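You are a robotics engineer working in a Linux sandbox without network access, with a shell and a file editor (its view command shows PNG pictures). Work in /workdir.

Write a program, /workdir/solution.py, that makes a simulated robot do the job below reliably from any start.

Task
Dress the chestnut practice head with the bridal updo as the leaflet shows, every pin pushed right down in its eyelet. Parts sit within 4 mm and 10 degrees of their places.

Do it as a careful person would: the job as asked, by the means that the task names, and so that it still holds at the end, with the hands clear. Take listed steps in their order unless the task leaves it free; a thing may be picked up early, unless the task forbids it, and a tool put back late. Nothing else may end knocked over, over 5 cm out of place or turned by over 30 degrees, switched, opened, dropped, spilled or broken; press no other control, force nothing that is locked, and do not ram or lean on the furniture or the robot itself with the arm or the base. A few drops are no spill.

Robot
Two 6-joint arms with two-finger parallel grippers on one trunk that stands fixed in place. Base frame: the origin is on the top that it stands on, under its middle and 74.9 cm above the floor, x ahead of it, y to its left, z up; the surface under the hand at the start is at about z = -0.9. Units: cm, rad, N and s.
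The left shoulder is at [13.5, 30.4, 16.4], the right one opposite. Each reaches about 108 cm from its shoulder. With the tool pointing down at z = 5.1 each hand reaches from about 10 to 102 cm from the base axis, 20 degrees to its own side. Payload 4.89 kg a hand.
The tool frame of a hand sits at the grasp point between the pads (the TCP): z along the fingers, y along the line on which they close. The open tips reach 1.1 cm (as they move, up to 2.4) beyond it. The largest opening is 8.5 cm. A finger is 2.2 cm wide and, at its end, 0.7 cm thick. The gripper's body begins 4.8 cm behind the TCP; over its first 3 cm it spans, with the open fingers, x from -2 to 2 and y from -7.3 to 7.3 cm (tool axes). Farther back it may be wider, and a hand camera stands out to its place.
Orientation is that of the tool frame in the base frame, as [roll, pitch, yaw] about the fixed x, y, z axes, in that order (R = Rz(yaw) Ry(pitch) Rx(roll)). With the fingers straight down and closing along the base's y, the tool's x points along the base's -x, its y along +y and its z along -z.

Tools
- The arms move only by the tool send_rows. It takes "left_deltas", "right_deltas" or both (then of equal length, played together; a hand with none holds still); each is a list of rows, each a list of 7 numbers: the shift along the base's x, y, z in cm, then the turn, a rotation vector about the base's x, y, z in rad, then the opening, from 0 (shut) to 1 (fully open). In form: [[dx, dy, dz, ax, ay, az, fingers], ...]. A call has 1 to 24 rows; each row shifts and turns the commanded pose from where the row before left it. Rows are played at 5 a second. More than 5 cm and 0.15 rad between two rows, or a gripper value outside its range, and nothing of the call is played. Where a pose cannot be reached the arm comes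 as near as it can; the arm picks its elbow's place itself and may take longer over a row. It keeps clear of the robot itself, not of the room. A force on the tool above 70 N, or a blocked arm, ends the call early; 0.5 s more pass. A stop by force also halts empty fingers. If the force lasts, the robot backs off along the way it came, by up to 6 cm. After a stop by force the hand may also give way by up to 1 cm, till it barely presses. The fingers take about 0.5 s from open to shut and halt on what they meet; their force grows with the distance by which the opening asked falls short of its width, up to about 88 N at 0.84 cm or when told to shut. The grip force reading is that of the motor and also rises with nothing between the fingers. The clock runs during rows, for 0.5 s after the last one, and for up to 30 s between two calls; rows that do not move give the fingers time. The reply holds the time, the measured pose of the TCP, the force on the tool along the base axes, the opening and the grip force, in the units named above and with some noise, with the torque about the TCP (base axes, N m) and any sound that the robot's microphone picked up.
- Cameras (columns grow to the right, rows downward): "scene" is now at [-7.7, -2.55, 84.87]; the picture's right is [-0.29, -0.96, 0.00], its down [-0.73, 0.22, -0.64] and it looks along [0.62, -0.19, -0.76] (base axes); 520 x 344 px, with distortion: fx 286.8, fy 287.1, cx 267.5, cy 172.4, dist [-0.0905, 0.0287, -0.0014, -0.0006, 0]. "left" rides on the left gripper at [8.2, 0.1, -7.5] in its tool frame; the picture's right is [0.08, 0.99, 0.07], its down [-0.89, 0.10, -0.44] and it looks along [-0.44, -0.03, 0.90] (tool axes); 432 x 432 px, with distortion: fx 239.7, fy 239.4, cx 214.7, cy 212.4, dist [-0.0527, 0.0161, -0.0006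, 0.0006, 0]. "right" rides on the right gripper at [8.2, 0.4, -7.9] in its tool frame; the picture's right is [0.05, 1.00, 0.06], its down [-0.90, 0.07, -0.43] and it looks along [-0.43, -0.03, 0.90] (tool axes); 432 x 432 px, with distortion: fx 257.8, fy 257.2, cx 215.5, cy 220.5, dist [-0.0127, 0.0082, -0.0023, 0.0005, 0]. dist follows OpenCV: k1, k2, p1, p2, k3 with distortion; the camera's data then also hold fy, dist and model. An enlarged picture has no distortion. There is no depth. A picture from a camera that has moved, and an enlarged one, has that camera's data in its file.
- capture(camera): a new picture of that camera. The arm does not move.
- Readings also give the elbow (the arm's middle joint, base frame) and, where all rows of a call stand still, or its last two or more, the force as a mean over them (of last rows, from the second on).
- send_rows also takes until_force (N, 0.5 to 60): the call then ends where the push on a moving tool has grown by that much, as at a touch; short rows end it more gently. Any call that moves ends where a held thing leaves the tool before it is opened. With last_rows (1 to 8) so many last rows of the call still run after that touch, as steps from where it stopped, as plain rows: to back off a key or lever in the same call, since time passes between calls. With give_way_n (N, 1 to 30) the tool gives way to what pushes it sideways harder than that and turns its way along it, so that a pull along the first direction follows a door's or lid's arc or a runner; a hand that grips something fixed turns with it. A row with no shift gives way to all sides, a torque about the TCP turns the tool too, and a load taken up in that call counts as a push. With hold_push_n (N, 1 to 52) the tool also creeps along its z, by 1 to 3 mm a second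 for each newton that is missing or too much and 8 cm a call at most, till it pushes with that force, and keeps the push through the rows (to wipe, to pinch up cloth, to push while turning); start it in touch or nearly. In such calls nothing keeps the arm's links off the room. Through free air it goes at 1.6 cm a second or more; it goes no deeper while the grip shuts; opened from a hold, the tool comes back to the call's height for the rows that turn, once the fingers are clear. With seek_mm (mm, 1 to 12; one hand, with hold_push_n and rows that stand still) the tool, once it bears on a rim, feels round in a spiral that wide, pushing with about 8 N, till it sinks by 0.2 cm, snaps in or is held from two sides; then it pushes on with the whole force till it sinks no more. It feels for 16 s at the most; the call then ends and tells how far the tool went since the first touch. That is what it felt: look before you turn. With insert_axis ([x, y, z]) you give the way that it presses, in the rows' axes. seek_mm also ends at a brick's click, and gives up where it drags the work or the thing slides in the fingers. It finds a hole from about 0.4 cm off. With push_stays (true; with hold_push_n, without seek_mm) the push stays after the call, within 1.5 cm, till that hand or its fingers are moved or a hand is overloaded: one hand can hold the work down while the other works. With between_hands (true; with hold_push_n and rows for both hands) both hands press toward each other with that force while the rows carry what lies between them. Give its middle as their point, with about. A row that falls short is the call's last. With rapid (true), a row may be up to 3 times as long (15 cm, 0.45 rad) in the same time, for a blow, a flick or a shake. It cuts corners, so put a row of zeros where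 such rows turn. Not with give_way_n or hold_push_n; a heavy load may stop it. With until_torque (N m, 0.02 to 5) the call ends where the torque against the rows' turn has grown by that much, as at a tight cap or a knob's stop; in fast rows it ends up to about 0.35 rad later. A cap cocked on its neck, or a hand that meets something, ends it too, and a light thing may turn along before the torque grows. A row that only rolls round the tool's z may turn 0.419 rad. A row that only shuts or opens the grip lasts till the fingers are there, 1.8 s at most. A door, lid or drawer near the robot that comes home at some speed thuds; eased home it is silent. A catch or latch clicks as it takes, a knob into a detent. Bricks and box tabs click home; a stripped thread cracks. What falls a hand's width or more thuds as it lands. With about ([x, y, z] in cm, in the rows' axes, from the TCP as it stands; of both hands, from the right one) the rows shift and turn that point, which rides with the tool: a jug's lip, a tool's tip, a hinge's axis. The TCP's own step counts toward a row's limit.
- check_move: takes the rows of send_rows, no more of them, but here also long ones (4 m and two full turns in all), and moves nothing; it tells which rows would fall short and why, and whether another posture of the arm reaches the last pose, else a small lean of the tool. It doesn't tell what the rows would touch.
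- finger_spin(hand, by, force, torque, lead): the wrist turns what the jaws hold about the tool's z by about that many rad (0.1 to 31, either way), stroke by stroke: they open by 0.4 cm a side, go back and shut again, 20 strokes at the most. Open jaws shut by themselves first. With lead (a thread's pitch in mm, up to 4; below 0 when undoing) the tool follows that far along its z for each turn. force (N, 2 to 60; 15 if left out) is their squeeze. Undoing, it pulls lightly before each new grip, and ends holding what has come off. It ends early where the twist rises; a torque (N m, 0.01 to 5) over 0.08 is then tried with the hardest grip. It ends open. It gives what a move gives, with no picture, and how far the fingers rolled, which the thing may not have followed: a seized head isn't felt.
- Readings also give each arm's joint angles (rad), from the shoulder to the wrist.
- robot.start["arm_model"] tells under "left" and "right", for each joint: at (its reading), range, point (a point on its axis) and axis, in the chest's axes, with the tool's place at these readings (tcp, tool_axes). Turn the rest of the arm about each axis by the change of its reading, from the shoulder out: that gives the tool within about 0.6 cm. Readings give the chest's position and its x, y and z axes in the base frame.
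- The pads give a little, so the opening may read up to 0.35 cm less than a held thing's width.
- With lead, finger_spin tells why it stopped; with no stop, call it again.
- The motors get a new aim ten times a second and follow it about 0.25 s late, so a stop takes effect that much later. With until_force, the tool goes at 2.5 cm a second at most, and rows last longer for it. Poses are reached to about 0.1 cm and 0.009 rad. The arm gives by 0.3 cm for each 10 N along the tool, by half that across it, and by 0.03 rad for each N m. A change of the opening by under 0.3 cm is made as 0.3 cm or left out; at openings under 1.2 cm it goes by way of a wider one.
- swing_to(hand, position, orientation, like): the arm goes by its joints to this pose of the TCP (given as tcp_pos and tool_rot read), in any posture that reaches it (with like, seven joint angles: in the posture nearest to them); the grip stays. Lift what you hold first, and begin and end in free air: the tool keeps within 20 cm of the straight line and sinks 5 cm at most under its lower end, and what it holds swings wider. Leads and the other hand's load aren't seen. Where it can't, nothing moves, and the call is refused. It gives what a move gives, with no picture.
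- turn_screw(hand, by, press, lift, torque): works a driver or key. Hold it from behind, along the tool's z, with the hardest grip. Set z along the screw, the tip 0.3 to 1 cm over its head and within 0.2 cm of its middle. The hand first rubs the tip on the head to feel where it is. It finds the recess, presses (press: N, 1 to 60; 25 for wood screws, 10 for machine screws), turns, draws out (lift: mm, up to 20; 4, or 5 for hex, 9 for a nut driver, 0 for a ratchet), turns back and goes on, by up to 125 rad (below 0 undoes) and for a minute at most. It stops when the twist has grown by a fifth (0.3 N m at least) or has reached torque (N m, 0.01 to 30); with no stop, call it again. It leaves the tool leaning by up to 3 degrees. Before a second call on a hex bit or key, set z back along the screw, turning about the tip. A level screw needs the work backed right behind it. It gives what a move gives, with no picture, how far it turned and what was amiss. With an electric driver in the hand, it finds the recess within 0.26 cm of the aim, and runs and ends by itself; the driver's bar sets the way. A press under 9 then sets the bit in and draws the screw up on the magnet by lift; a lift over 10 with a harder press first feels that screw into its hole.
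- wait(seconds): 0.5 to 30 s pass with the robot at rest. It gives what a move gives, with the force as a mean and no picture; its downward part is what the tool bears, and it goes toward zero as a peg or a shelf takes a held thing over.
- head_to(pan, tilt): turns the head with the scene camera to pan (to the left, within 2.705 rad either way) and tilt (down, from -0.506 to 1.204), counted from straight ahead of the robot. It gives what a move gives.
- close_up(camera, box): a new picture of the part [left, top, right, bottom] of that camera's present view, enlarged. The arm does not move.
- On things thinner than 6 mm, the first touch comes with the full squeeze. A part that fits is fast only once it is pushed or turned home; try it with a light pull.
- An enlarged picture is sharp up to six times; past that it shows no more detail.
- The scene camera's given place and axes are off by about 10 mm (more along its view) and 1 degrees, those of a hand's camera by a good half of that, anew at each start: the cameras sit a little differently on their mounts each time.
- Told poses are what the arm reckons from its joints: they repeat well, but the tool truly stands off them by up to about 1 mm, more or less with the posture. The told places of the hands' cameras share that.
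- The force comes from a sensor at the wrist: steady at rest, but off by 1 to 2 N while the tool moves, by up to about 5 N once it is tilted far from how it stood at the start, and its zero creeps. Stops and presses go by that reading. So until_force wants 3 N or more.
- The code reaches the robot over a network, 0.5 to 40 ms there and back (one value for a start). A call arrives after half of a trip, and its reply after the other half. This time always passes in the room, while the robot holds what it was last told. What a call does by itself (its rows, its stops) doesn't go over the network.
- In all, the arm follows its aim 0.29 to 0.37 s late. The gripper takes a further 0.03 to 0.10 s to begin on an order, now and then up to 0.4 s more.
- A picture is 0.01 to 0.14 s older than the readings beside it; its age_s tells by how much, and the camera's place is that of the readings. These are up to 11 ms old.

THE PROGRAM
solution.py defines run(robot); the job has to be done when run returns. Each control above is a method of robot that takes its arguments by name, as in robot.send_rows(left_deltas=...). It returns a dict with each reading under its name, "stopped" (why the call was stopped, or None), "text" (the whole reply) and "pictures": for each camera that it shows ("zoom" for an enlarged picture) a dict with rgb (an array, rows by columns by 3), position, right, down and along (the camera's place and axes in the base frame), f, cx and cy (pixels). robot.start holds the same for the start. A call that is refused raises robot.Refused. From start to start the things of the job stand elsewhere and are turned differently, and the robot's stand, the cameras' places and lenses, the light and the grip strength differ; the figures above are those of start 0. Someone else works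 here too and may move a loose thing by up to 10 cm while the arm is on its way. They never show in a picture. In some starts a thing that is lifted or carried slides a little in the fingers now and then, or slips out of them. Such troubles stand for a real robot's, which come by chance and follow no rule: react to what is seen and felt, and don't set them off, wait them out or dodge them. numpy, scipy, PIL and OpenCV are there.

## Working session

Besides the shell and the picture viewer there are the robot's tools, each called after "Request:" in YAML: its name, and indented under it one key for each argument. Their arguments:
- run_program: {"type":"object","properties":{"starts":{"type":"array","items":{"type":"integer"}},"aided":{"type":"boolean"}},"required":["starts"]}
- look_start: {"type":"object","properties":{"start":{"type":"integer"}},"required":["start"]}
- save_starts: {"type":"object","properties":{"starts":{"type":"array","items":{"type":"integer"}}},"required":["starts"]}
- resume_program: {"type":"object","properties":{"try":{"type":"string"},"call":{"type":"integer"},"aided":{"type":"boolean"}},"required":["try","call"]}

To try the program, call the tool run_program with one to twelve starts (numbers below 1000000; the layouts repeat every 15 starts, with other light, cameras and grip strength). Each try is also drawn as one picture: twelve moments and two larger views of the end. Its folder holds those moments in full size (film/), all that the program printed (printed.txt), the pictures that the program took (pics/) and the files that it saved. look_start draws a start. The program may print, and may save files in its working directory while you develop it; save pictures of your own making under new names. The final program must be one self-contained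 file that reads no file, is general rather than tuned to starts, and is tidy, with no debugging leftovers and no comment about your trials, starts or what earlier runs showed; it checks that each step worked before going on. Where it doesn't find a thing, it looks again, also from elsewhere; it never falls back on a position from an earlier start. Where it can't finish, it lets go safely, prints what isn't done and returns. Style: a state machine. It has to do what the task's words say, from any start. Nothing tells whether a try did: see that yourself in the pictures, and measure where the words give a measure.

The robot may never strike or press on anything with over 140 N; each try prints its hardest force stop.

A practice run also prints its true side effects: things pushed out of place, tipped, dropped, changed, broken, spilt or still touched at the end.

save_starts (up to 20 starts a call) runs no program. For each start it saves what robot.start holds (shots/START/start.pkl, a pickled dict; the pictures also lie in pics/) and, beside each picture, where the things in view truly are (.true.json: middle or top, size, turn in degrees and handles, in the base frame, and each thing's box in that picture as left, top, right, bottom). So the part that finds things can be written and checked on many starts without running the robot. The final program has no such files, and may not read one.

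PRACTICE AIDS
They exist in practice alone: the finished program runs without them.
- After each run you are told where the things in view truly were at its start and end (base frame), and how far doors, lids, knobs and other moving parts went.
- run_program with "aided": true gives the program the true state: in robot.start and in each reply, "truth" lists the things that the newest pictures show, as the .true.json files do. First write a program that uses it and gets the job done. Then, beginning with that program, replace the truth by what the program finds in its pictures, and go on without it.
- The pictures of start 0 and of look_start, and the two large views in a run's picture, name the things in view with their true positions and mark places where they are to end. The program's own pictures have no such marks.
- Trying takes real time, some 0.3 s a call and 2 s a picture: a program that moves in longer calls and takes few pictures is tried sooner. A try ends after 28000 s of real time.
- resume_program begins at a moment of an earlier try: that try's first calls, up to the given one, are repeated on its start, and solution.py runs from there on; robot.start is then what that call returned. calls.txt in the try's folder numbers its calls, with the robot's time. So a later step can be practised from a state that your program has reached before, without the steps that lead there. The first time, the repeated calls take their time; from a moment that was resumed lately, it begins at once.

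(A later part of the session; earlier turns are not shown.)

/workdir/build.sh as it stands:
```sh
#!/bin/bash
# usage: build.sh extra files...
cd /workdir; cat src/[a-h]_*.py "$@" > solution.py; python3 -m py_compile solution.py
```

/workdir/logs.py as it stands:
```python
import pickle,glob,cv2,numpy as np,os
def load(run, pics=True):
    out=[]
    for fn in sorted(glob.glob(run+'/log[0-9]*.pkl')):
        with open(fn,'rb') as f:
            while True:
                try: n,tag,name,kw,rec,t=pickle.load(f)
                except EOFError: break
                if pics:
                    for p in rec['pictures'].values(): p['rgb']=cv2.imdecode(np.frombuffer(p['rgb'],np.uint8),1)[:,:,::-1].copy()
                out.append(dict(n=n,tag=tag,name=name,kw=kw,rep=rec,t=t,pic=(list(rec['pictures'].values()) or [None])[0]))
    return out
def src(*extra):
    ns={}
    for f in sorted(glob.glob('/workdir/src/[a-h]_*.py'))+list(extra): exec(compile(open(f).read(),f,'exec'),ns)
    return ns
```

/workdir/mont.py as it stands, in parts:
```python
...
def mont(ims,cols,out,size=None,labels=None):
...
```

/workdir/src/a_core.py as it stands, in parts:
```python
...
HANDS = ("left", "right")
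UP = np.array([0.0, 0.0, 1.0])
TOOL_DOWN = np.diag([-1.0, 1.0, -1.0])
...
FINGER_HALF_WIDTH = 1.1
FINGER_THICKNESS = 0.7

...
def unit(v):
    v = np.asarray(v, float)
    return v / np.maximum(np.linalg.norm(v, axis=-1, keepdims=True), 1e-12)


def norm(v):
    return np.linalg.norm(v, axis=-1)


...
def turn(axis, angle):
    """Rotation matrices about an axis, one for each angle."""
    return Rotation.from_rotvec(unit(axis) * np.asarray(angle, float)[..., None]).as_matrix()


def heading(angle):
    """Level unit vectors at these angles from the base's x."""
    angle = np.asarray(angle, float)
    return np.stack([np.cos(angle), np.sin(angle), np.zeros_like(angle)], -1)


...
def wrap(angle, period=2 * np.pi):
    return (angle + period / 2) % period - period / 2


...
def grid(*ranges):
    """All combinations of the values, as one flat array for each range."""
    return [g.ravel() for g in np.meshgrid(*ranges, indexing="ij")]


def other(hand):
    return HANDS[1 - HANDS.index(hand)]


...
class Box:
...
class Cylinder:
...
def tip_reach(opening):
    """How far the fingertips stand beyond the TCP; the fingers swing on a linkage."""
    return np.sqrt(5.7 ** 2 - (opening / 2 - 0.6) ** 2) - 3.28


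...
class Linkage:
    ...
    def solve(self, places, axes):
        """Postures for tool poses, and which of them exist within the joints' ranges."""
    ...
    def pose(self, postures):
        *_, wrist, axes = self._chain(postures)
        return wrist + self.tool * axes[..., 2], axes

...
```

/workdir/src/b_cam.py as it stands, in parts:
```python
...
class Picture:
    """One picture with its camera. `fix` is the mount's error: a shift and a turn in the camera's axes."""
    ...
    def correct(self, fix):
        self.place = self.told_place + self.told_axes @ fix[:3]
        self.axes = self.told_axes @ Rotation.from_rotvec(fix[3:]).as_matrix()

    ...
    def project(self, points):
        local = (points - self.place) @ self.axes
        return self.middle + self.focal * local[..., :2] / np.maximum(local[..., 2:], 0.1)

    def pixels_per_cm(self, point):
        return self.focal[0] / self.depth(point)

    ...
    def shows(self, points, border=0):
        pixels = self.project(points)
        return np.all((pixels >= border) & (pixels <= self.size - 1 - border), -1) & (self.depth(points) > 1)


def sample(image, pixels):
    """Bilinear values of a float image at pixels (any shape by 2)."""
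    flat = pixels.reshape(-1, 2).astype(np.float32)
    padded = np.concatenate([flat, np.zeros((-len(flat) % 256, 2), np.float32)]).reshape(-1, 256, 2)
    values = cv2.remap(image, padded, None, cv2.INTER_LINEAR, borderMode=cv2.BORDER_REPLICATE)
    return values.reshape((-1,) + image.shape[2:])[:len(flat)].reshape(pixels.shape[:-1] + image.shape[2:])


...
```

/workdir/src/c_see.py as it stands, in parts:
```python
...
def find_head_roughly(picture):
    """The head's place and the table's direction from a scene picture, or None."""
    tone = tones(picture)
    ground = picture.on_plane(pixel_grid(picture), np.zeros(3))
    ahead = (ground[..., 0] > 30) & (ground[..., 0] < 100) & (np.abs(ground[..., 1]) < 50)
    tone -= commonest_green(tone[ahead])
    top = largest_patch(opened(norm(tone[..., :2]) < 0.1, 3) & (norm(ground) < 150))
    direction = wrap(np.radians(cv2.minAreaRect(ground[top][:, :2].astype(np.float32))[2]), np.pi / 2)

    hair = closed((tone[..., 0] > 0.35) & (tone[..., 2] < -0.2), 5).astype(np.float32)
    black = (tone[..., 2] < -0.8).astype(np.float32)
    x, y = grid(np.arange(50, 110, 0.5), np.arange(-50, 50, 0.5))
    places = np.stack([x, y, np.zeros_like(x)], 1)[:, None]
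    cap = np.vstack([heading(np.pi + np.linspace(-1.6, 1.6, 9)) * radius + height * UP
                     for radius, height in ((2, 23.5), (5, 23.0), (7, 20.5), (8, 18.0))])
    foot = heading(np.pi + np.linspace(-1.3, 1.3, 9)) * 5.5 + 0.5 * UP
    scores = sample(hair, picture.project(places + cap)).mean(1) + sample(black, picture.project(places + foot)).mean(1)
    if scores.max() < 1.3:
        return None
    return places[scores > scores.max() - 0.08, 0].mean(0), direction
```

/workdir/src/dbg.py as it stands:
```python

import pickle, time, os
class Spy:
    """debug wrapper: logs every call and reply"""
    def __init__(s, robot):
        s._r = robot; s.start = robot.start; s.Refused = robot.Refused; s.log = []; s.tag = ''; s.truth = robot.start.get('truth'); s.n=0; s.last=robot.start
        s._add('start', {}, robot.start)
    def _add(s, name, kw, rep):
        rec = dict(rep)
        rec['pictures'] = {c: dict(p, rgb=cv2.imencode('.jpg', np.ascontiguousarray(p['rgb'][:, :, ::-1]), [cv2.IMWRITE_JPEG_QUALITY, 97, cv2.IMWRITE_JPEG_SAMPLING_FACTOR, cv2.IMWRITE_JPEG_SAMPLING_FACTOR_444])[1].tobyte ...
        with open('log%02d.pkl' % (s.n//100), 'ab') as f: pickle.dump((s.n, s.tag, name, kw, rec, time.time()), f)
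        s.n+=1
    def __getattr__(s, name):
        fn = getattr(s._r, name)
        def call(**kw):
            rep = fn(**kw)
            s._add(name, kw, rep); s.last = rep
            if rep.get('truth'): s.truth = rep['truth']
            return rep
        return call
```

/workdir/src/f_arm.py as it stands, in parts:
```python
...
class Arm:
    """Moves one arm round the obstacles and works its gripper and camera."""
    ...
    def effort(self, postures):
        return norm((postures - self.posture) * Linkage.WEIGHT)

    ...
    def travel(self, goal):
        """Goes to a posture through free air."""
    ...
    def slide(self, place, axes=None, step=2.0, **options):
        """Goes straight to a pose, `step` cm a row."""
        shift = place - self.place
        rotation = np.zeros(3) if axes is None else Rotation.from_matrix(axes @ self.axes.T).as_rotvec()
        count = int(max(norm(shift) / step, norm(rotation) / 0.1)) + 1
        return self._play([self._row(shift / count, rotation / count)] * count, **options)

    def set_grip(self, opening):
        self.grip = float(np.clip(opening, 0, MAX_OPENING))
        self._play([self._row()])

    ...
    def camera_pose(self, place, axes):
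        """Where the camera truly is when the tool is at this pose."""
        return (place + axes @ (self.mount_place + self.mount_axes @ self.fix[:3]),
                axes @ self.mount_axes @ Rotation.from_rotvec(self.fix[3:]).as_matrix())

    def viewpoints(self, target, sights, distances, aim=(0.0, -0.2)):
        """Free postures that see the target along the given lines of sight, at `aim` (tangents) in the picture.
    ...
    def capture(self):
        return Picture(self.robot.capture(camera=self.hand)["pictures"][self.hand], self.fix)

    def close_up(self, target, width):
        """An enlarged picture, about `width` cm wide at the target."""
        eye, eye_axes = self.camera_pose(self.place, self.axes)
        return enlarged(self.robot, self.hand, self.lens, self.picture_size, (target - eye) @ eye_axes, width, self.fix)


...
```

View /workdir/tmp/a.png

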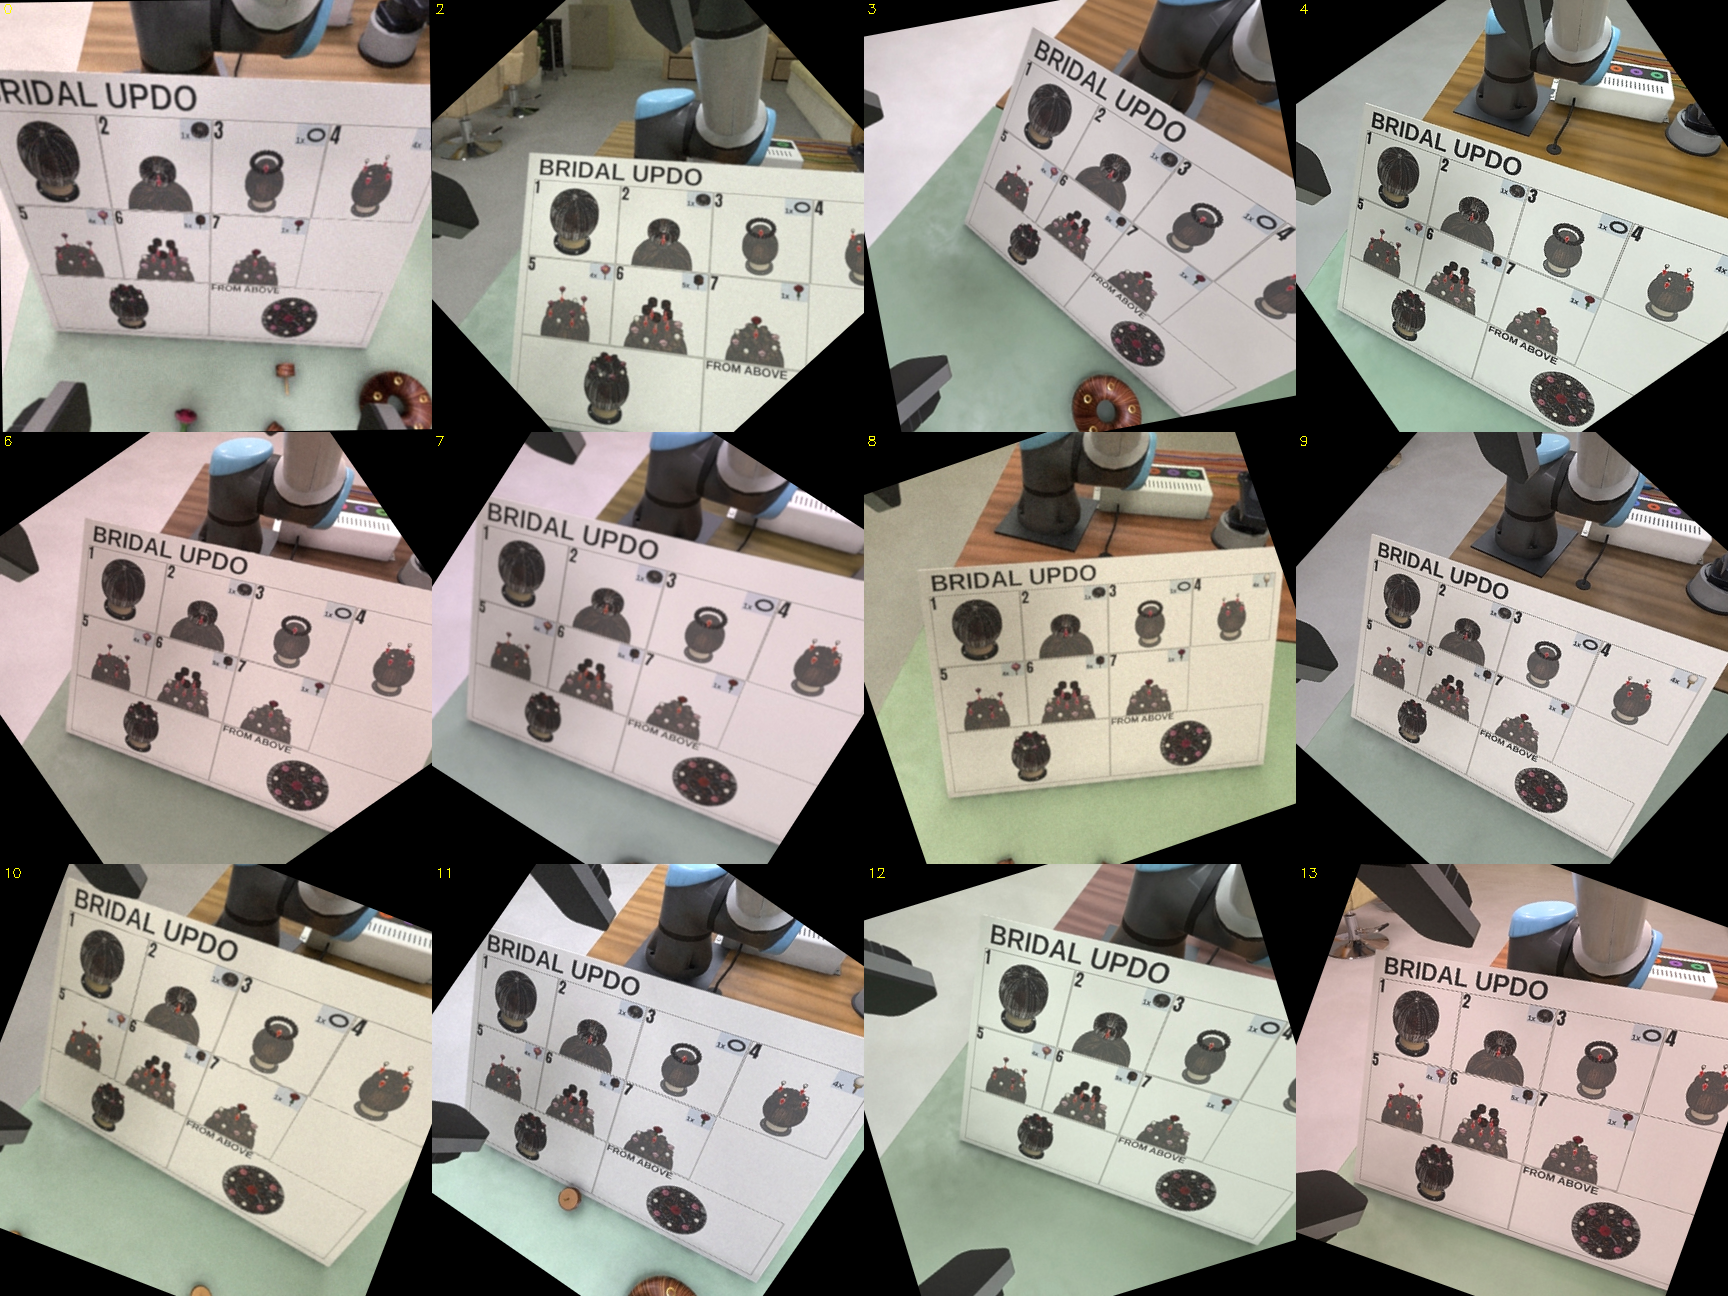

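View /workdir/tmp/b.png

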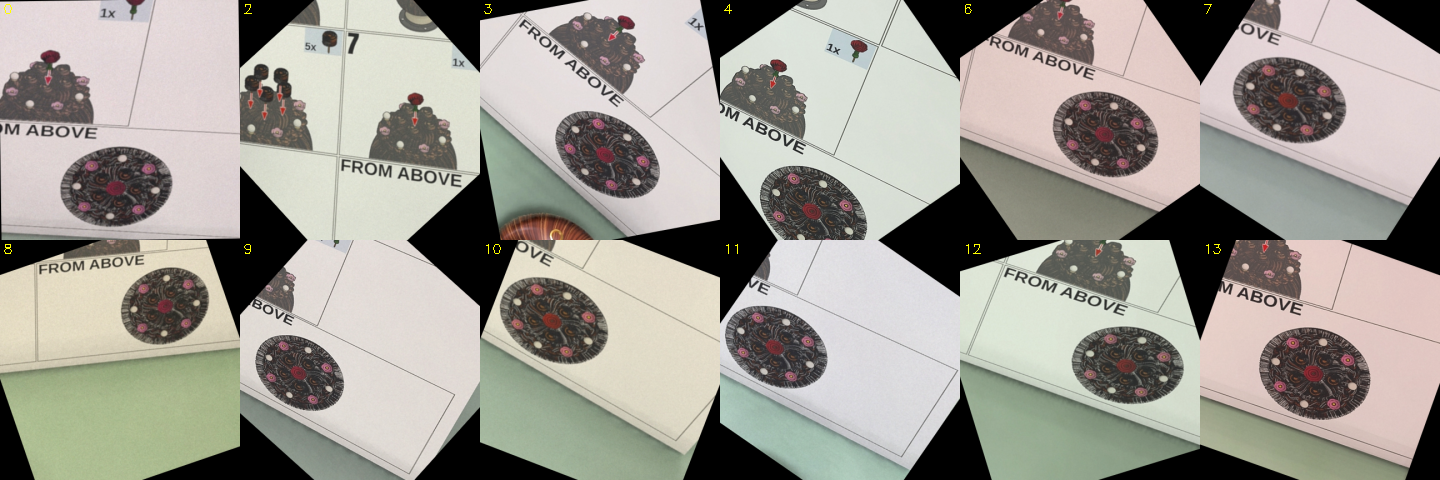

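```bash
cd /workdir; python3 - <<'EOF'
from logs import *; from mont import mont
S=[0,2,3,4,6,7,8,9,10,11,12,13]
A=[];B=[];la=[];lb=[]
rng=np.random.default_rng(0)
for s in S:
    L=load(f'runs/007_start{s}')
    ls=[l['pic']['rgb'][:,:,::-1] for l in L if l['tag'].startswith('stub') and l['pic']]
    A+=[ls[0],ls[4]];la+=[s,s]
    for kind in ('pin_curl','pin_curl','pearl','blossom','rose'):
        ls=[l for l in L if kind in l['tag'] and l['pic']]
        l=ls[-1] if kind in('pearl','blossom') else ls[rng.integers(len(ls))]
        B.append(l['pic']['rgb'][86:346,86:346,::-1]); lb.append(s)
mont(A,8,'tmp/a.png',(180,180),labels=la);mont(B,10,'tmp/b.png',(160,160),labels=lb)
EOF
```

```text
(no output)
```

View /workdir/tmp/a.png

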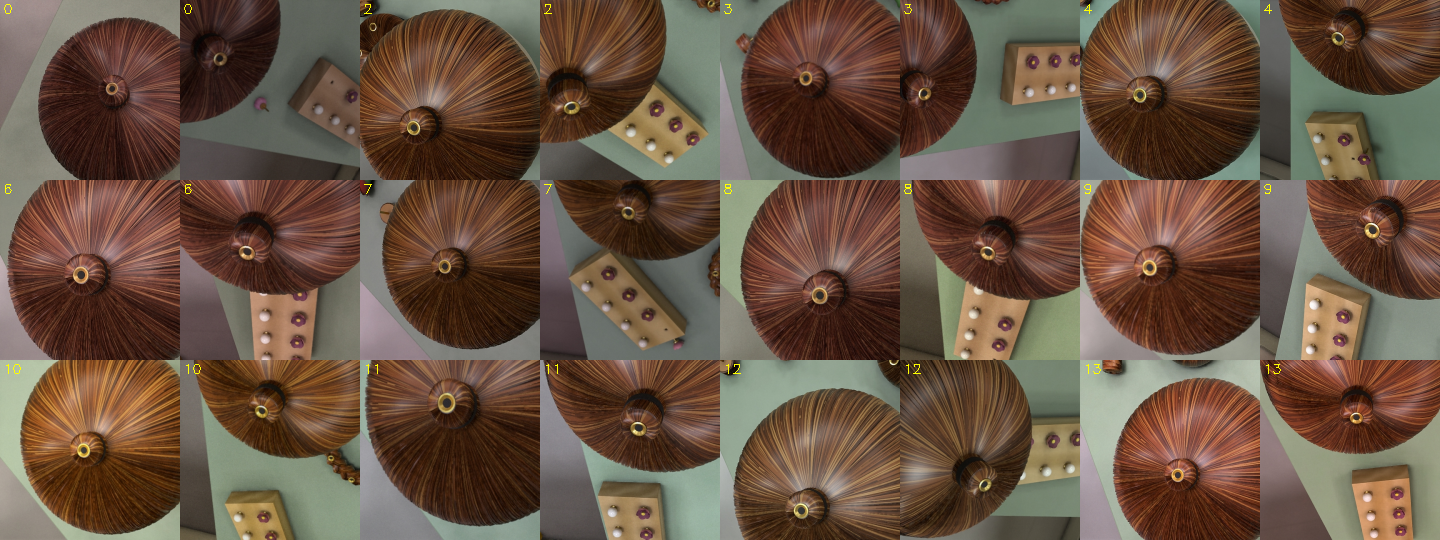

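View /workdir/tmp/b.png

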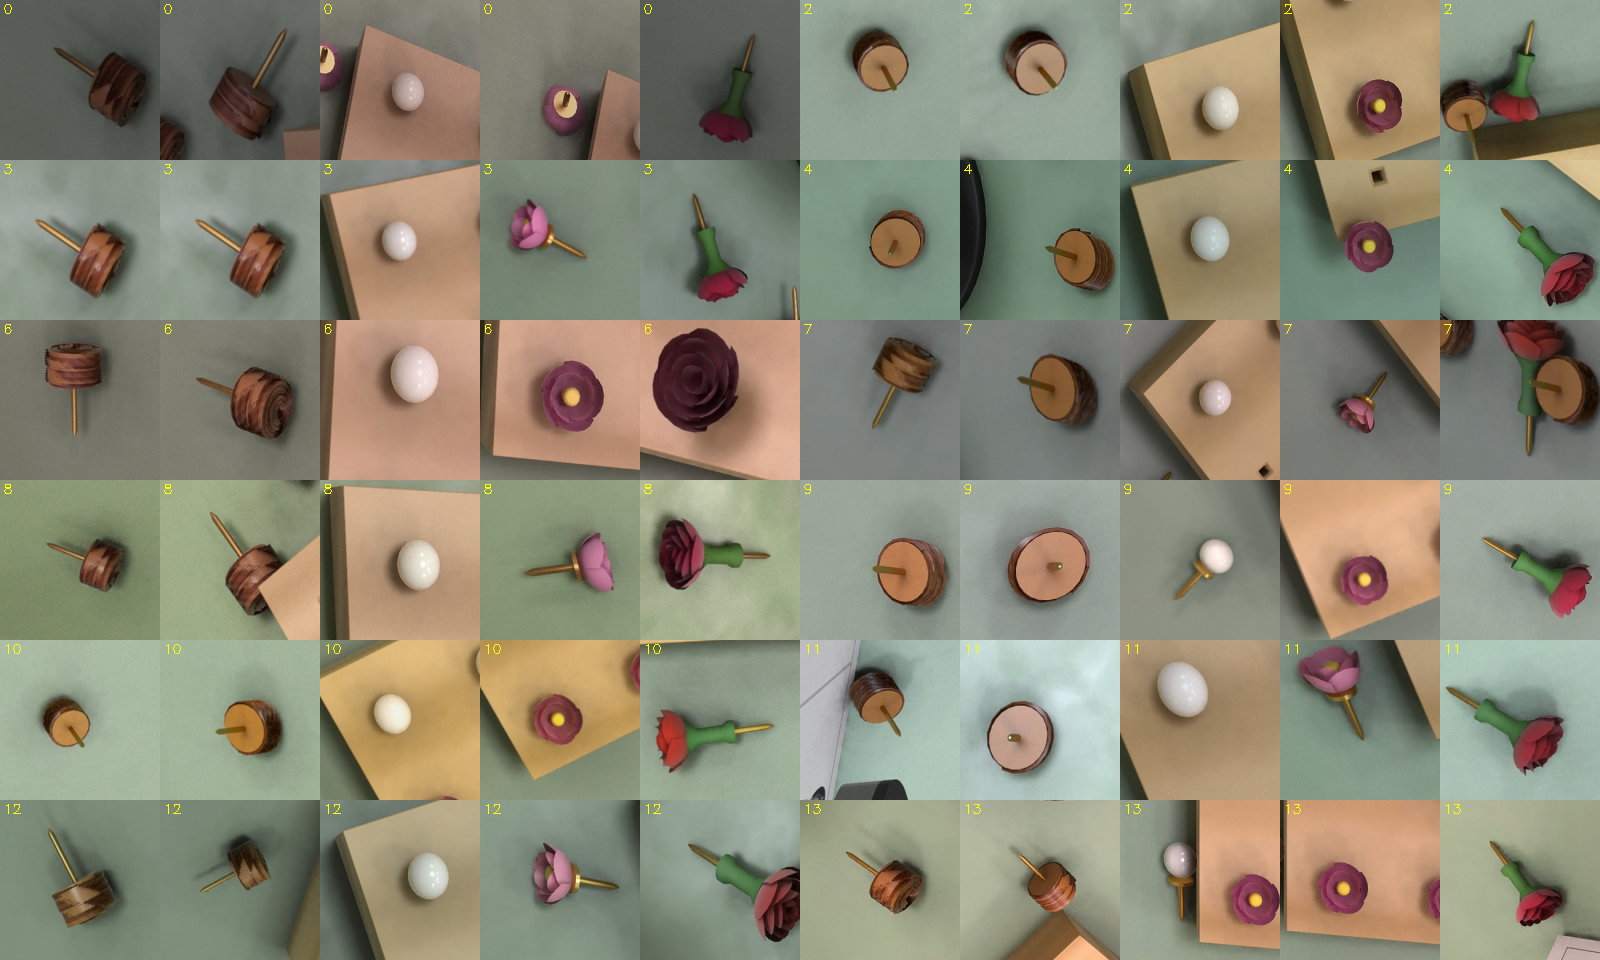

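```bash
cd /workdir; ls . src
python3 - <<'EOF'
from logs import *; from mont import mont
globals().update(src())
S=[0,2,7,9,10,12]
A=[]
def flat(p,c,w,n):
    g=(np.arange(n)-(n-1)/2)*w/n
    P=c+np.stack([*np.meshgrid(g,g),np.zeros((n,n))],-1)
    return sample(p.rgb.astype(np.float32),p.project(P)),P
for s in S:
    L=load(f'runs/007_start{s}')
    head,_=find_head_roughly(Picture([l for l in L if l['tag']=='scene' and l['pic']][0]['pic'],np.zeros(6)))
    ls=[Picture(l['pic'],np.zeros(6)) for l in L if l['tag'].startswith('stub') and l['pic']]
    for p in (ls[0],ls[1],ls[4],ls[5]):
        im,P=flat(p,head+25.5*UP,14,280)
        g=np.log(im[...,1]+6)*2-np.log(im[...,0]+6)-0.3*np.log(im[...,2]+6)
        r=np.hypot(*np.meshgrid(np.arange(-16,17),np.arange(-16,17)))*0.05
        a=((r>.24)&(r<.44))*1.;b=(r<.16)*1.;c=((r>.55)&(r<.8))*1.
        sc=cv2.filter2D(g,-1,a/a.sum()-.5*b/b.sum()-.5*c/c.sum())
        i=np.unravel_index(sc.argmax(),sc.shape)
        A.append(np.clip(flat(p,P[i],1.8,150)[0]*1.2,0,255).astype(np.uint8)[:,:,::-1])
    for nm in ('hair_bun','plait_ring'):
        l=[l for l in L if nm in l['tag'] and l['pic']][0]
        A.append(cv2.resize(l['pic']['rgb'][50:266,50:266,::-1],(150,150),interpolation=cv2.INTER_AREA))
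mont(A,6,'tmp/a.png')
EOF
```

```text
.:
__pycache__
build.sh
lib0.py
logs.py
mont.py
pics
runs
shots
solution.py
src
start0
tmp

src:
a_core.py
b_cam.py
c_see.py
dbg.py
f_arm.py
kin_test.py
x1.py
```

View /workdir/tmp/a.png

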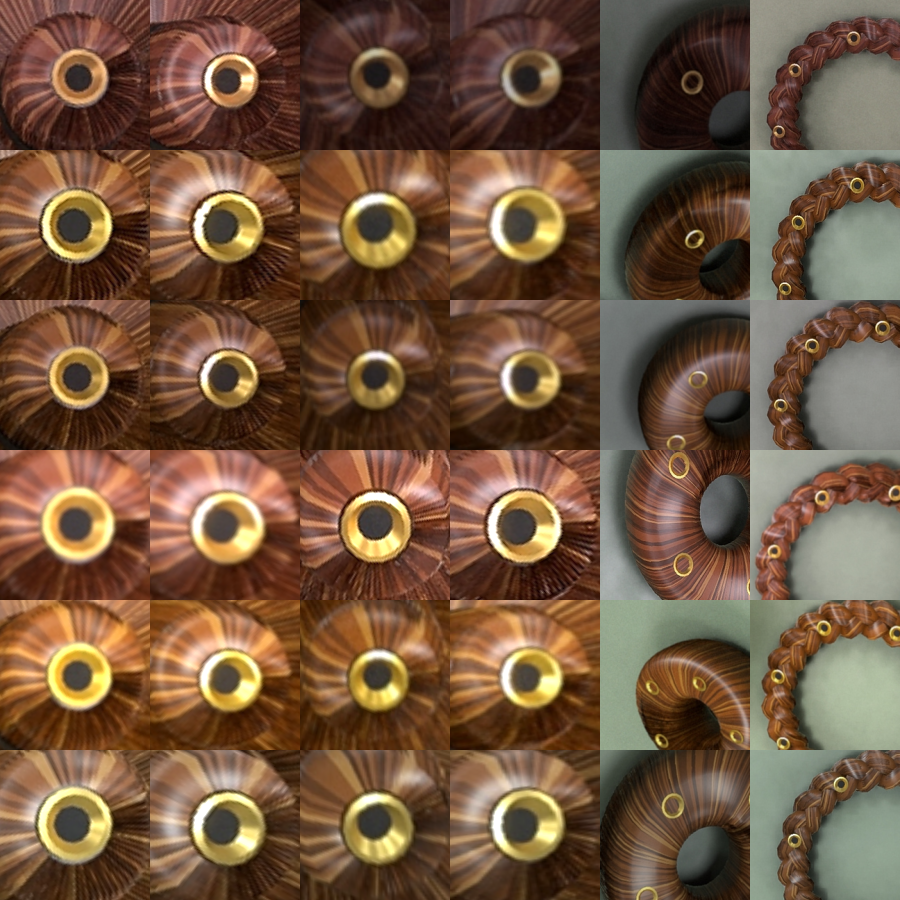

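```bash
cd /workdir; rm src/kin_test.py; cat >> src/c_see.py <<'EOF'

# ---------------------------------------------------------------- eyelets

def from_above(picture, centre, width, step):
    """The picture laid flat on the level plane through `centre`: its colours and their places."""
    marks = np.arange(-width / 2, width / 2 + step / 2, step)
    places = centre + np.stack([*np.meshgrid(marks, marks), np.zeros((len(marks),) * 2)], -1)
    blur = max(0.5, 0.4 * step * picture.pixels_per_cm(centre))
    return sample(cv2.GaussianBlur(picture.rgb.astype(np.float32), (0, 0), blur), picture.project(places)), places


def brassiness(rgb):
    """High on brass, low on hair."""
    return np.log(rgb + 6) @ np.array([-1.0, 2.0, -0.3], np.float32)


def eyelet_scores(rgb, step, radius):
    """How much each place of a flat picture looks like the middle of an eyelet."""
    marks = np.arange(-int(1.7 * radius / step), int(1.7 * radius / step) + 1) * step / radius
    x, y = np.meshgrid(marks, marks)
    r, brass = np.hypot(x, y), brassiness(rgb)

    def mean_over(mask):
        return cv2.filter2D(brass, -1, (mask / mask.sum()).astype(np.float32))

    hole = mean_over(r < 0.4)
    sectors = []
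    for angle in np.arange(6) * np.pi / 3:
        sector = np.abs(wrap(np.arctan2(y, x) - angle)) < 0.6
        rim = mean_over(sector & (r > 0.62) & (r < 0.98))
        sectors.append(np.minimum(rim - mean_over(sector & (r > 1.15) & (r < 1.6)), rim - hole))
    return np.sort(sectors, 0)[:4].mean(0)


def eyelet_rim(picture, centre, radius):
    """The middle and radius of the rim near `centre`, on its level plane, or None."""
    spokes = heading(np.arange(48) * np.pi / 24)
    brass = brassiness(cv2.GaussianBlur(picture.rgb.astype(np.float32), (0, 0), 0.6))
    for spread in (0.35, 0.15):
        radii = radius * np.arange(0.5, 1.5, 0.02)
        falls = -ndimage.gaussian_filter1d(sample(brass, picture.project(centre + spokes[:, None] * radii[:, None])),
                                           2.5, axis=1, order=1, mode="nearest")
        found = radii[np.argmax(np.where(np.abs(radii / radius - 1) < spread, falls, -1), 1)]
        fit = optimize.least_squares(lambda c: spokes[:, :2] @ c[:2] + c[2] - found, [0, 0, np.median(found)],
                                     loss="cauchy", f_scale=0.02)
        centre, radius = centre + [*fit.x[:2], 0], fit.x[2]
    return (centre, radius) if np.mean(np.abs(fit.fun) < 0.035) > 0.55 else None


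def find_eyelet(picture, near, width):
    """The eyelet that shows best within a square round `near`: its middle on that level, or None."""
    rgb, places = from_above(picture, near, width, 0.05)
    radii = EYELET_RADIUS * np.array([0.8, 0.9, 1.0, 1.12, 1.25])
    scores = np.array([eyelet_scores(rgb, 0.05, radius) for radius in radii]) * picture.shows(places, 8)
    size, *at = np.unravel_index(scores.argmax(), scores.shape)
    rim = eyelet_rim(picture, places[tuple(at)], radii[size]) if scores.max() > 0.15 else None
    return None if rim is None else rim[0]


class MountFit:
    """Finds a hand camera's mounting error, and one fixed point, from many views of that point."""
    SPREAD = np.array([0.5, 0.5, 0.8, 0.012, 0.012, 0.012, 5.0, 5.0, 5.0])
    NOISE = 0.03

    def __init__(self, point):
        self.guess = np.r_[np.zeros(6), point]
        self.fix, self.point = np.zeros(6), point
        self.covariance = np.diag(self.SPREAD ** 2)
        self.views, self.misses = [], np.zeros(0)

    def _errors(self, values):
        errors = [(values - self.guess) / self.SPREAD]
        for picture, pixel in self.views:
            picture.correct(values[:6])
            errors.append((picture.project(values[6:]) - pixel) / picture.pixels_per_cm(values[6:]) / self.NOISE)
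        return np.concatenate(errors)

    def add(self, picture, pixel):
        self.views.append((picture, pixel))
        fit = optimize.least_squares(self._errors, np.r_[self.fix, self.point], x_scale=self.SPREAD,
                                     loss="soft_l1", f_scale=2.5)
        self.fix, self.point = fit.x[:6], fit.x[6:]
        self.covariance = np.linalg.inv(fit.jac.T @ fit.jac)
        self.misses = norm(self._errors(fit.x)[9:].reshape(-1, 2)) * self.NOISE

    def gain(self, eyes, eye_axes):
        """How much a view from each of these camera poses would tell."""
        local = np.einsum("ni,nij->nj", self.point - eyes, eye_axes)
        ray = unit(local)
        slopes = np.concatenate([np.broadcast_to(-np.eye(3), eye_axes.shape), np.cross(np.eye(3), local[:, None]),
                                 eye_axes.transpose(0, 2, 1)], -1)
        slopes = (np.eye(3) - ray[:, :, None] * ray[:, None]) @ slopes / self.NOISE
        return np.linalg.slogdet(np.eye(3) + slopes @ self.covariance @ slopes.transpose(0, 2, 1))[1]

EOF
sed -i 's/^FINGER_THICKNESS = 0.7/FINGER_THICKNESS = 0.7\nEYELET_RADIUS = 0.48/' src/a_core.py
cat > src/x1.py <<'EOF'

def sights_round(elevations, count=12):
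    az, el = grid(np.arange(count) * 2 * np.pi / count, elevations)
    return heading(az) * np.cos(el)[:, None] - UP * np.sin(el)[:, None]

def calibrate(a, top):
    fit = MountFit(top)
    plan = [(22,(0,-0.25),12),(22,(0,-0.2),12),(15,(-0.5,-0.5),8),(15,(0.5,-0.5),6),(14,(0,0.15),5),(30,(0.55,-0.1),6),(30,(-0.55,-0.1),6),(14,(0.0,-0.6),5),(14,(0.5,0.0),5),(14,(-0.5,0.0),5),(20,(0,0),5),(14,(0,0.2),5)]
    for k,(dist,aim,width) in enumerate(plan):
        sights = sights_round([1.3] if k==0 else [0.85,1.1,1.4])
        for extra in (0,3,6):
            q,i = a.viewpoints(fit.point, sights, [dist+extra]*len(sights), aim)
            if len(q): break
        gain = fit.gain(*a.camera_pose(*a.linkage.pose(q)))
        j=np.argmax(gain-0.25*a.effort(q)); a.travel(q[j])
        a.robot.wait(seconds=0.5)
        p = a.close_up(fit.point, width)
        c = find_eyelet(p, fit.point, width)
        if c is None: print('miss'); continue
        fit.add(p, p.project(c)); a.fix = fit.fix
        if k>6: print(k, extra, fit.point.round(2), fit.fix[:3].round(2), np.degrees(fit.fix[3:]).round(2), np.sqrt(np.diag(fit.covariance))[[0,1,2,6,7,8]].round(2))
    print(fit.misses.round(3))
    return fit.point

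def run(robot):
    robot = Spy(robot)
    obst = [Box([60,0,-10.0],np.eye(3),[300,300,20]), Box([75,0,14],np.eye(3),[84,160,30])]
    arms = {h: Arm(robot,h,lambda: list(obst)) for h in HANDS}
    for h in HANDS: arms[h].partner = arms[other(h)]
    park=lambda h: arms[h].travel(np.array([(1 if h=='left' else -1)*0.9,-0.1,1.45,1.35,0,0]))
    for h in HANDS: park(h)
    robot.head_to(pan=0.0, tilt=0.85)
    robot.tag='scene'
    head,yaw=find_head_roughly(Picture(robot.capture(camera='scene')['pictures']['scene'],np.zeros(6)))
    F=turn(UP,yaw)
    obst[1:]=[Box(head+F@[-33,-34,14],F,[26,56,30]), Cylinder(head,head+28*UP,10), Box([75,0,8],np.eye(3),[84,160,17])]
    top=head+25.5*UP
    for h in HANDS:
        a=arms[h]; robot.tag='calib '+h
        top=calibrate(a,top)
        pickle.dump((top,a.fix),open(h+'.pkl','wb'))
        if h=='left':
            robot.tag='side'
            for az,el,z,d,w in ((-1.2,0.15,-3,30,24),(0.0,0.6,-20,38,20)):
                q,i=a.viewpoints(top+z*UP,(heading(yaw+az)*np.cos(el)-UP*np.sin(el))[None],[d],(0,-0.4))
                if len(q):
                    a.travel(q[np.argmin(a.effort(q))]); a.close_up(top+z*UP,w); a.capture()
        park(h)
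    obst.pop()
    a=arms['left']; b=arms['right']
    robot.tag='touch'
    spot=head+F@[-30,42,0]
    a.travel(a.linkage.solve(spot+6*UP,TOOL_DOWN)[0])
    for w in (8.5,5,3,1.5,0):
        a.set_grip(w); r=a.slide(spot-2*UP,step=0.25,until_force=4); print(w,a.opening,a.place,a.force,a.stopped,'table',round(a.place[2]-tip_reach(a.opening),2))
        a.slide(spot+4*UP)
    print(r['text'])
    robot.tag='gripper'
    P=np.array([45,15,45.])
    a.set_grip(2.5)
    for ang in (0,np.pi/2):
        a.travel(a.linkage.solve(P,turn(UP,ang)@TOOL_DOWN)[0])
        if ang==0:
            q,i=b.viewpoints(P+5*UP,np.array([[0,1.0,0.0]]),[35],(0,-0.2)); b.travel(q[np.argmin(b.effort(q))])
        b.capture(); b.close_up(P+5*UP,26)
EOF
./build.sh src/dbg.py src/x1.py
```

```text
(no output)
```

Request:
run_program:
  starts: [4,0]
  aided: true

```text
start 4: the program crashed; ended at 92 s after 55 calls; force stops 0; side effects: none; picture: runs/008_start4/film.png
truly, at the start (base frame, cm): hair bun middle [73.4, -16.9, 1.3], turned 151.0 degrees; plait ring middle [58.7, 24.8, 0.7], turned 122.0 degrees; pin curl middle [91.1, 3.9, 1.8], turned 125.0 degrees; pin curl middle [96.1, 1.1, 1.8], turned -73.0 degrees; pin curl middle [85.0, -0.1, 1.8], turned -163.0 degrees; pin curl middle [79.6, -29.9, 1.8], turned -45.0 degrees; pin curl middle [91.3, -4.2, 1.8], turned -155.0 degrees; pearl pin middle [86.6, 42.6, 2.9], turned 119.0 degrees; blossom pin middle [82.4, 40.2, 2.7], turned 64.0 degrees; rose pin middle [83.1, -20.7, 0.5], turned -177.0 degrees; leaflet middle [53.6, -23.4, 12.8], turned 92.0 degrees
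truly, at the end (base frame, cm): hair bun middle [73.4, -16.9, 1.3], turned 151.0 degrees; plait ring middle [58.7, 24.8, 0.7], turned 122.0 degrees; pin curl middle [91.1, 3.9, 1.8], turned 125.0 degrees; pin curl middle [96.1, 1.1, 1.8], turned -73.0 degrees; pin curl middle [85.0, -0.1, 1.8], turned -163.0 degrees; pin curl middle [79.6, -29.9, 1.8], turned -45.0 degrees; pin curl middle [91.3, -4.2, 1.8], turned -155.0 degrees; pearl pin middle [86.6, 42.6, 2.9], turned 119.0 degrees; blossom pin middle [82.4, 40.2, 2.7], turned 64.0 degrees; pearl pin middle [84.3, 46.7, 2.9], turned -179.0 degrees; blossom pin middle [78.5, 42.3, 2.7], turned -174.0 degrees; pearl pin middle [82.0, 50.8, 2.9], turned 177.0 degrees; blossom pin middle [77.8, 48.5, 2.7], turned 158.0 degrees; pearl pin middle [79.6, 54.9, 2.9], turned 17.0 degrees; blossom pin middle [72.9, 52.5, 2.7], turned 134.0 degrees; rose pin middle [83.1, -20.7, 0.5], turned -177.0 degrees
7 0 [82.32 12.73 22.64] [-0.39  0.11 -0.36] [-0.08  0.26  0.01] [0.04 0.05 0.03 0.01 0.02 0.03]
8 6 [82.32 12.73 22.64] [-0.39  0.1  -0.36] [-0.1   0.26 -0.  ] [0.04 0.05 0.02 0.01 0.02 0.03]
9 6 [82.32 12.73 22.64] [-0.39  0.1  -0.36] [-0.1   0.27 -0.  ] [0.03 0.05 0.02 0.01 0.01 0.02]
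10 0 [82.32 12.73 22.64] [-0.39  0.1  -0.36] [-0.1   0.26 -0.  ] [0.03 0.05 0.02 0.01 0.01 0.02]
11 6 [82.32 12.73 22.64] [-0.4   0.1  -0.36] [-0.1   0.27  0.01] [0.03 0.05 0.02 0.01 0.01 0.02]
[0.02  0.008 0.022 0.02  0.014 0.014 0.011 0.019 0.017 0.004 0.006 0.015]
Traceback (most recent call last):
  File "solution.py", line 697, in run
    top=calibrate(a,top)
  File "solution.py", line 672, in calibrate
    j=np.argmax(gain-0.25*a.effort(q)); a.travel(q[j])
ValueError: attempt to get argmax of an empty sequence

start 0: the program crashed; ended at 29 s after 17 calls; force stops 0; side effects: none; picture: runs/008_start0/film.png
truly, at the start (base frame, cm): hair bun middle [63.2, -26.2, 0.7], turned -125.0 degrees; plait ring middle [66.1, 6.3, 0.1], turned 84.0 degrees; pin curl middle [57.1, -38.4, 0.3], turned 78.0 degrees; pin curl middle [81.0, -49.4, 0.3], turned 40.0 degrees; pin curl middle [65.4, -64.9, 0.3], turned -114.0 degrees; pin curl middle [80.2, -43.3, 0.3], turned -42.0 degrees; pin curl middle [63.7, -41.0, 0.3], turned 127.0 degrees; pearl pin middle [89.9, 4.1, 2.1], turned 127.0 degrees; blossom pin middle [90.6, -3.7, 0.6], turned 129.0 degrees; pearl pin middle [91.8, 8.0, 2.1], turned 148.0 degrees; blossom pin middle [87.8, 10.0, 1.9], turned -54.0 degrees; rose pin middle [60.3, -52.5, -0.1], turned 78.0 degrees; leaflet middle [40.2, -44.1, 12.5], turned 74.0 degrees
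truly, at the end (base frame, cm): hair bun middle [63.2, -26.2, 0.7], turned -125.0 degrees; plait ring middle [66.1, 6.3, 0.1], turned 84.0 degrees; pin curl middle [57.1, -38.4, 0.3], turned 78.0 degrees; pin curl middle [81.0, -49.4, 0.3], turned 40.0 degrees; pin curl middle [65.4, -64.9, 0.3], turned -114.0 degrees; pin curl middle [80.2, -43.3, 0.3], turned -42.0 degrees; pin curl middle [63.7, -41.0, 0.3], turned 127.0 degrees; pearl pin middle [89.9, 4.1, 2.1], turned 127.0 degrees; blossom pin middle [90.6, -3.7, 0.6], turned 129.0 degrees; pearl pin middle [91.8, 8.0, 2.1], turned 148.0 degrees; blossom pin middle [87.8, 10.0, 1.9], turned -54.0 degrees; rose pin middle [60.3, -52.5, -0.1], turned 78.0 degrees; leaflet middle [40.2, -44.1, 12.5], turned 74.0 degrees; pin holder middle [73.6, -56.4, 0.7], turned 81.0 degrees
Traceback (most recent call last):
  File "solution.py", line 697, in run
    top=calibrate(a,top)
  File "solution.py", line 672, in calibrate
    j=np.argmax(gain-0.25*a.effort(q)); a.travel(q[j])
ValueError: attempt to get argmax of an empty sequence
```

```bash
cd /workdir; python3 - <<'EOF'
s=open('src/x1.py').read()
a=s.index('def calibrate'); b=s.index('def run')
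s=s[:a]+'''def calibrate(a, top, obst):
    fit = MountFit(top)
    sights = sights_round([0.7,0.95,1.25])
    for k in range(10):
        if k<3:
            options=[(22,(0,-0.25)),(28,(0,-0.25))] if k<2 else [(d,aim) for d in (14,19,30) for aim in ((-0.5,-0.5),(0.5,-0.5),(0,0.12),(-0.5,0),(0.5,0))]
            q=np.vstack([a.viewpoints(fit.point, sights, [d]*len(sights), aim)[0] for d,aim in options])
            print(len(q))
        width=12 if k<2 else 6
        gain = fit.gain(*a.camera_pose(*a.linkage.pose(q)))
        j=np.argmax(gain-0.3*a.effort(q)); a.travel(q[j]); q=np.delete(q,j,0)
        p = a.close_up(fit.point, width)
        c = find_eyelet(p, fit.point, width)
        if c is None: print('miss'); continue
        fit.add(p, p.project(c)); a.fix = fit.fix
        if k>=1: obst[2]=Cylinder(fit.point*[1,1,0],fit.point,9,4)
        if k>6: print(k, fit.point.round(2), fit.fix[:3].round(2), np.degrees(fit.fix[3:]).round(2), np.sqrt(np.diag(fit.covariance))[[0,1,2,6,7,8]].round(2))
    print(fit.misses.round(3))
    return fit.point

'''+s[b:]
s=s.replace('calibrate(a,top)','calibrate(a,top,obst)').replace('top=head+25.5*UP','top=head+23*UP')
open('src/x1.py','w').write(s)
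s=open('src/c_see.py').read()
s=s.replace('((2, 23.5), (5, 23.0), (7, 20.5), (8, 18.0))','((2, 20.5), (5, 20.0), (7, 18.5), (8, 16.5))')
open('src/c_see.py','w').write(s)
EOF
./build.sh src/dbg.py src/x1.py
```

```text
(no output)
```

Request:
run_program:
  starts: [4]
  aided: true

```text
start 4: the program crashed; ended at 24 s after 12 calls; force stops 0; side effects: none; picture: runs/009_start4/film.png
truly, at the start (base frame, cm): hair bun middle [73.4, -16.9, 1.3], turned 151.0 degrees; plait ring middle [58.7, 24.8, 0.7], turned 122.0 degrees; pin curl middle [91.1, 3.9, 1.8], turned 125.0 degrees; pin curl middle [96.1, 1.1, 1.8], turned -73.0 degrees; pin curl middle [85.0, -0.1, 1.8], turned -163.0 degrees; pin curl middle [79.6, -29.9, 1.8], turned -45.0 degrees; pin curl middle [91.3, -4.2, 1.8], turned -155.0 degrees; pearl pin middle [86.6, 42.6, 2.9], turned 119.0 degrees; blossom pin middle [82.4, 40.2, 2.7], turned 64.0 degrees; rose pin middle [83.1, -20.7, 0.5], turned -177.0 degrees; leaflet middle [53.6, -23.4, 12.8], turned 92.0 degrees
truly, at the end (base frame, cm): hair bun middle [73.4, -16.9, 1.3], turned 151.0 degrees; plait ring middle [58.7, 24.8, 0.7], turned 122.0 degrees; pin curl middle [91.1, 3.9, 1.8], turned 125.0 degrees; pin curl middle [96.1, 1.1, 1.8], turned -73.0 degrees; pin curl middle [85.0, -0.1, 1.8], turned -163.0 degrees; pin curl middle [79.6, -29.9, 1.8], turned -45.0 degrees; pin curl middle [91.3, -4.2, 1.8], turned -155.0 degrees; pearl pin middle [86.6, 42.6, 2.9], turned 119.0 degrees; blossom pin middle [82.4, 40.2, 2.7], turned 64.0 degrees; rose pin middle [83.1, -20.7, 0.5], turned -177.0 degrees; leaflet middle [53.6, -23.4, 12.8], turned 92.0 degrees; pin holder middle [91.4, -20.4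, 1.3], turned 81.0 degrees
487
476
2972
Traceback (most recent call last):
  File "solution.py", line 698, in run
    top=calibrate(a,top,obst)
  File "solution.py", line 673, in calibrate
    j=np.argmax(gain-0.3*a.effort(q)); a.travel(q[j]); q=np.delete(q,j,0)
                                       ~~~~~~~~^^^^^^
  File "solution.py", line 584, in travel
    raise Setback(f"the {self.hand} arm fell short")
<run_path>.Setback: the left arm fell short
```

```bash
cd /workdir; cat > show.py <<'EOF'
import sys
from logs import *
L=load(sys.argv[1],False)
a=int(sys.argv[2]); b=int(sys.argv[3]) if len(sys.argv)>3 else None
std=('tcp_pos','tool_rot','wrist_force','torque:','gripper_width','grip_force','joint angles','elbow:','chest ','head pan','time_s','joints allow','taken','times; it has')
for l in L[a:b]:
    r=l['rep'];kw=dict(l['kw'])
    h=[k[:-7] for k in kw if k.endswith('_deltas')]
    s=f"{l['n']} {l['tag']} {l['name'][:5]}"
    if h:
        h=h[0];rows=np.array(kw.pop(h+'_deltas'))
        s+=f" {h[0]} t={r['time_s']} n={len(rows)} d={rows[:,:3].sum(0).round(2)} g={rows[-1,6]*8.5:.2f} {kw or ''} -> {r[h+'_tcp_pos']} F={r[h+'_wrist_force']} w={r[h+'_gripper_width']} gf={r[h+'_grip_force']}"
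        if len(sys.argv)>4: s+=f" q={r[h+'_joint angles']} rot={r[h+'_tool_rot']}"
    ex=[t for t in r['text'].split('\n') if not any(k in t for k in std)]
    print(s,' | '.join(ex))
EOF
python3 show.py runs/009_start4 8 20 q
```

```text
8 calib left send_ l t=19.3 n=2 d=[-0.47 -2.01 -4.16] g=8.50  -> [69.62, 0.54, 33.22] F=[-2.2, 0.8, 1.9] w=8.52 gf=0.1 q=[0.646, 0.583, 0.0, 1.15, 1.998, 2.445, -0.892] rot=[2.318, -0.424, 1.917] 
9 calib left close 
10 calib left send_ l t=22.4 n=19 d=[ 8.33 13.55 -2.78] g=8.50  -> [74.0, 7.15, 31.61] F=[-2.0, 0.1, 2.5] w=8.52 gf=0.0 q=[0.565, 0.674, 0.0, 1.042, 1.777, 2.574, -1.848] rot=[-2.831, -0.972, 0.595] left hand out of reach, approached as far as the arm can: row 10 (row 10: the arm would meet the robot's body; short by 0.7 cm and 0.105 rad)
11 calib left send_ l t=23.4 n=11 d=[ 3.95  6.94 -1.17] g=8.50  -> [73.98, 7.11, 31.61] F=[-2.1, -0.1, 2.3] w=8.52 gf=0.1 q=[0.565, 0.674, 0.0, 1.042, 1.775, 2.574, -1.847] rot=[-2.831, -0.972, 0.597] left hand out of reach, approached as far as the arm can: row 1 (row 1: the arm would meet the robot's body; short by 0.3 cm and 0.052 rad)
12 calib left send_ l t=24.3 n=11 d=[ 3.97  6.98 -1.17] g=8.50  -> [73.98, 7.11, 31.61] F=[-2.2, -0.1, 2.4] w=8.52 gf=0.0 q=[0.565, 0.674, 0.0, 1.042, 1.775, 2.574, -1.848] rot=[-2.831, -0.972, 0.597] left hand out of reach, approached as far as the arm can: row 1 (row 1: the arm would meet the robot's body; short by 0.3 cm and 0.052 rad)
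```

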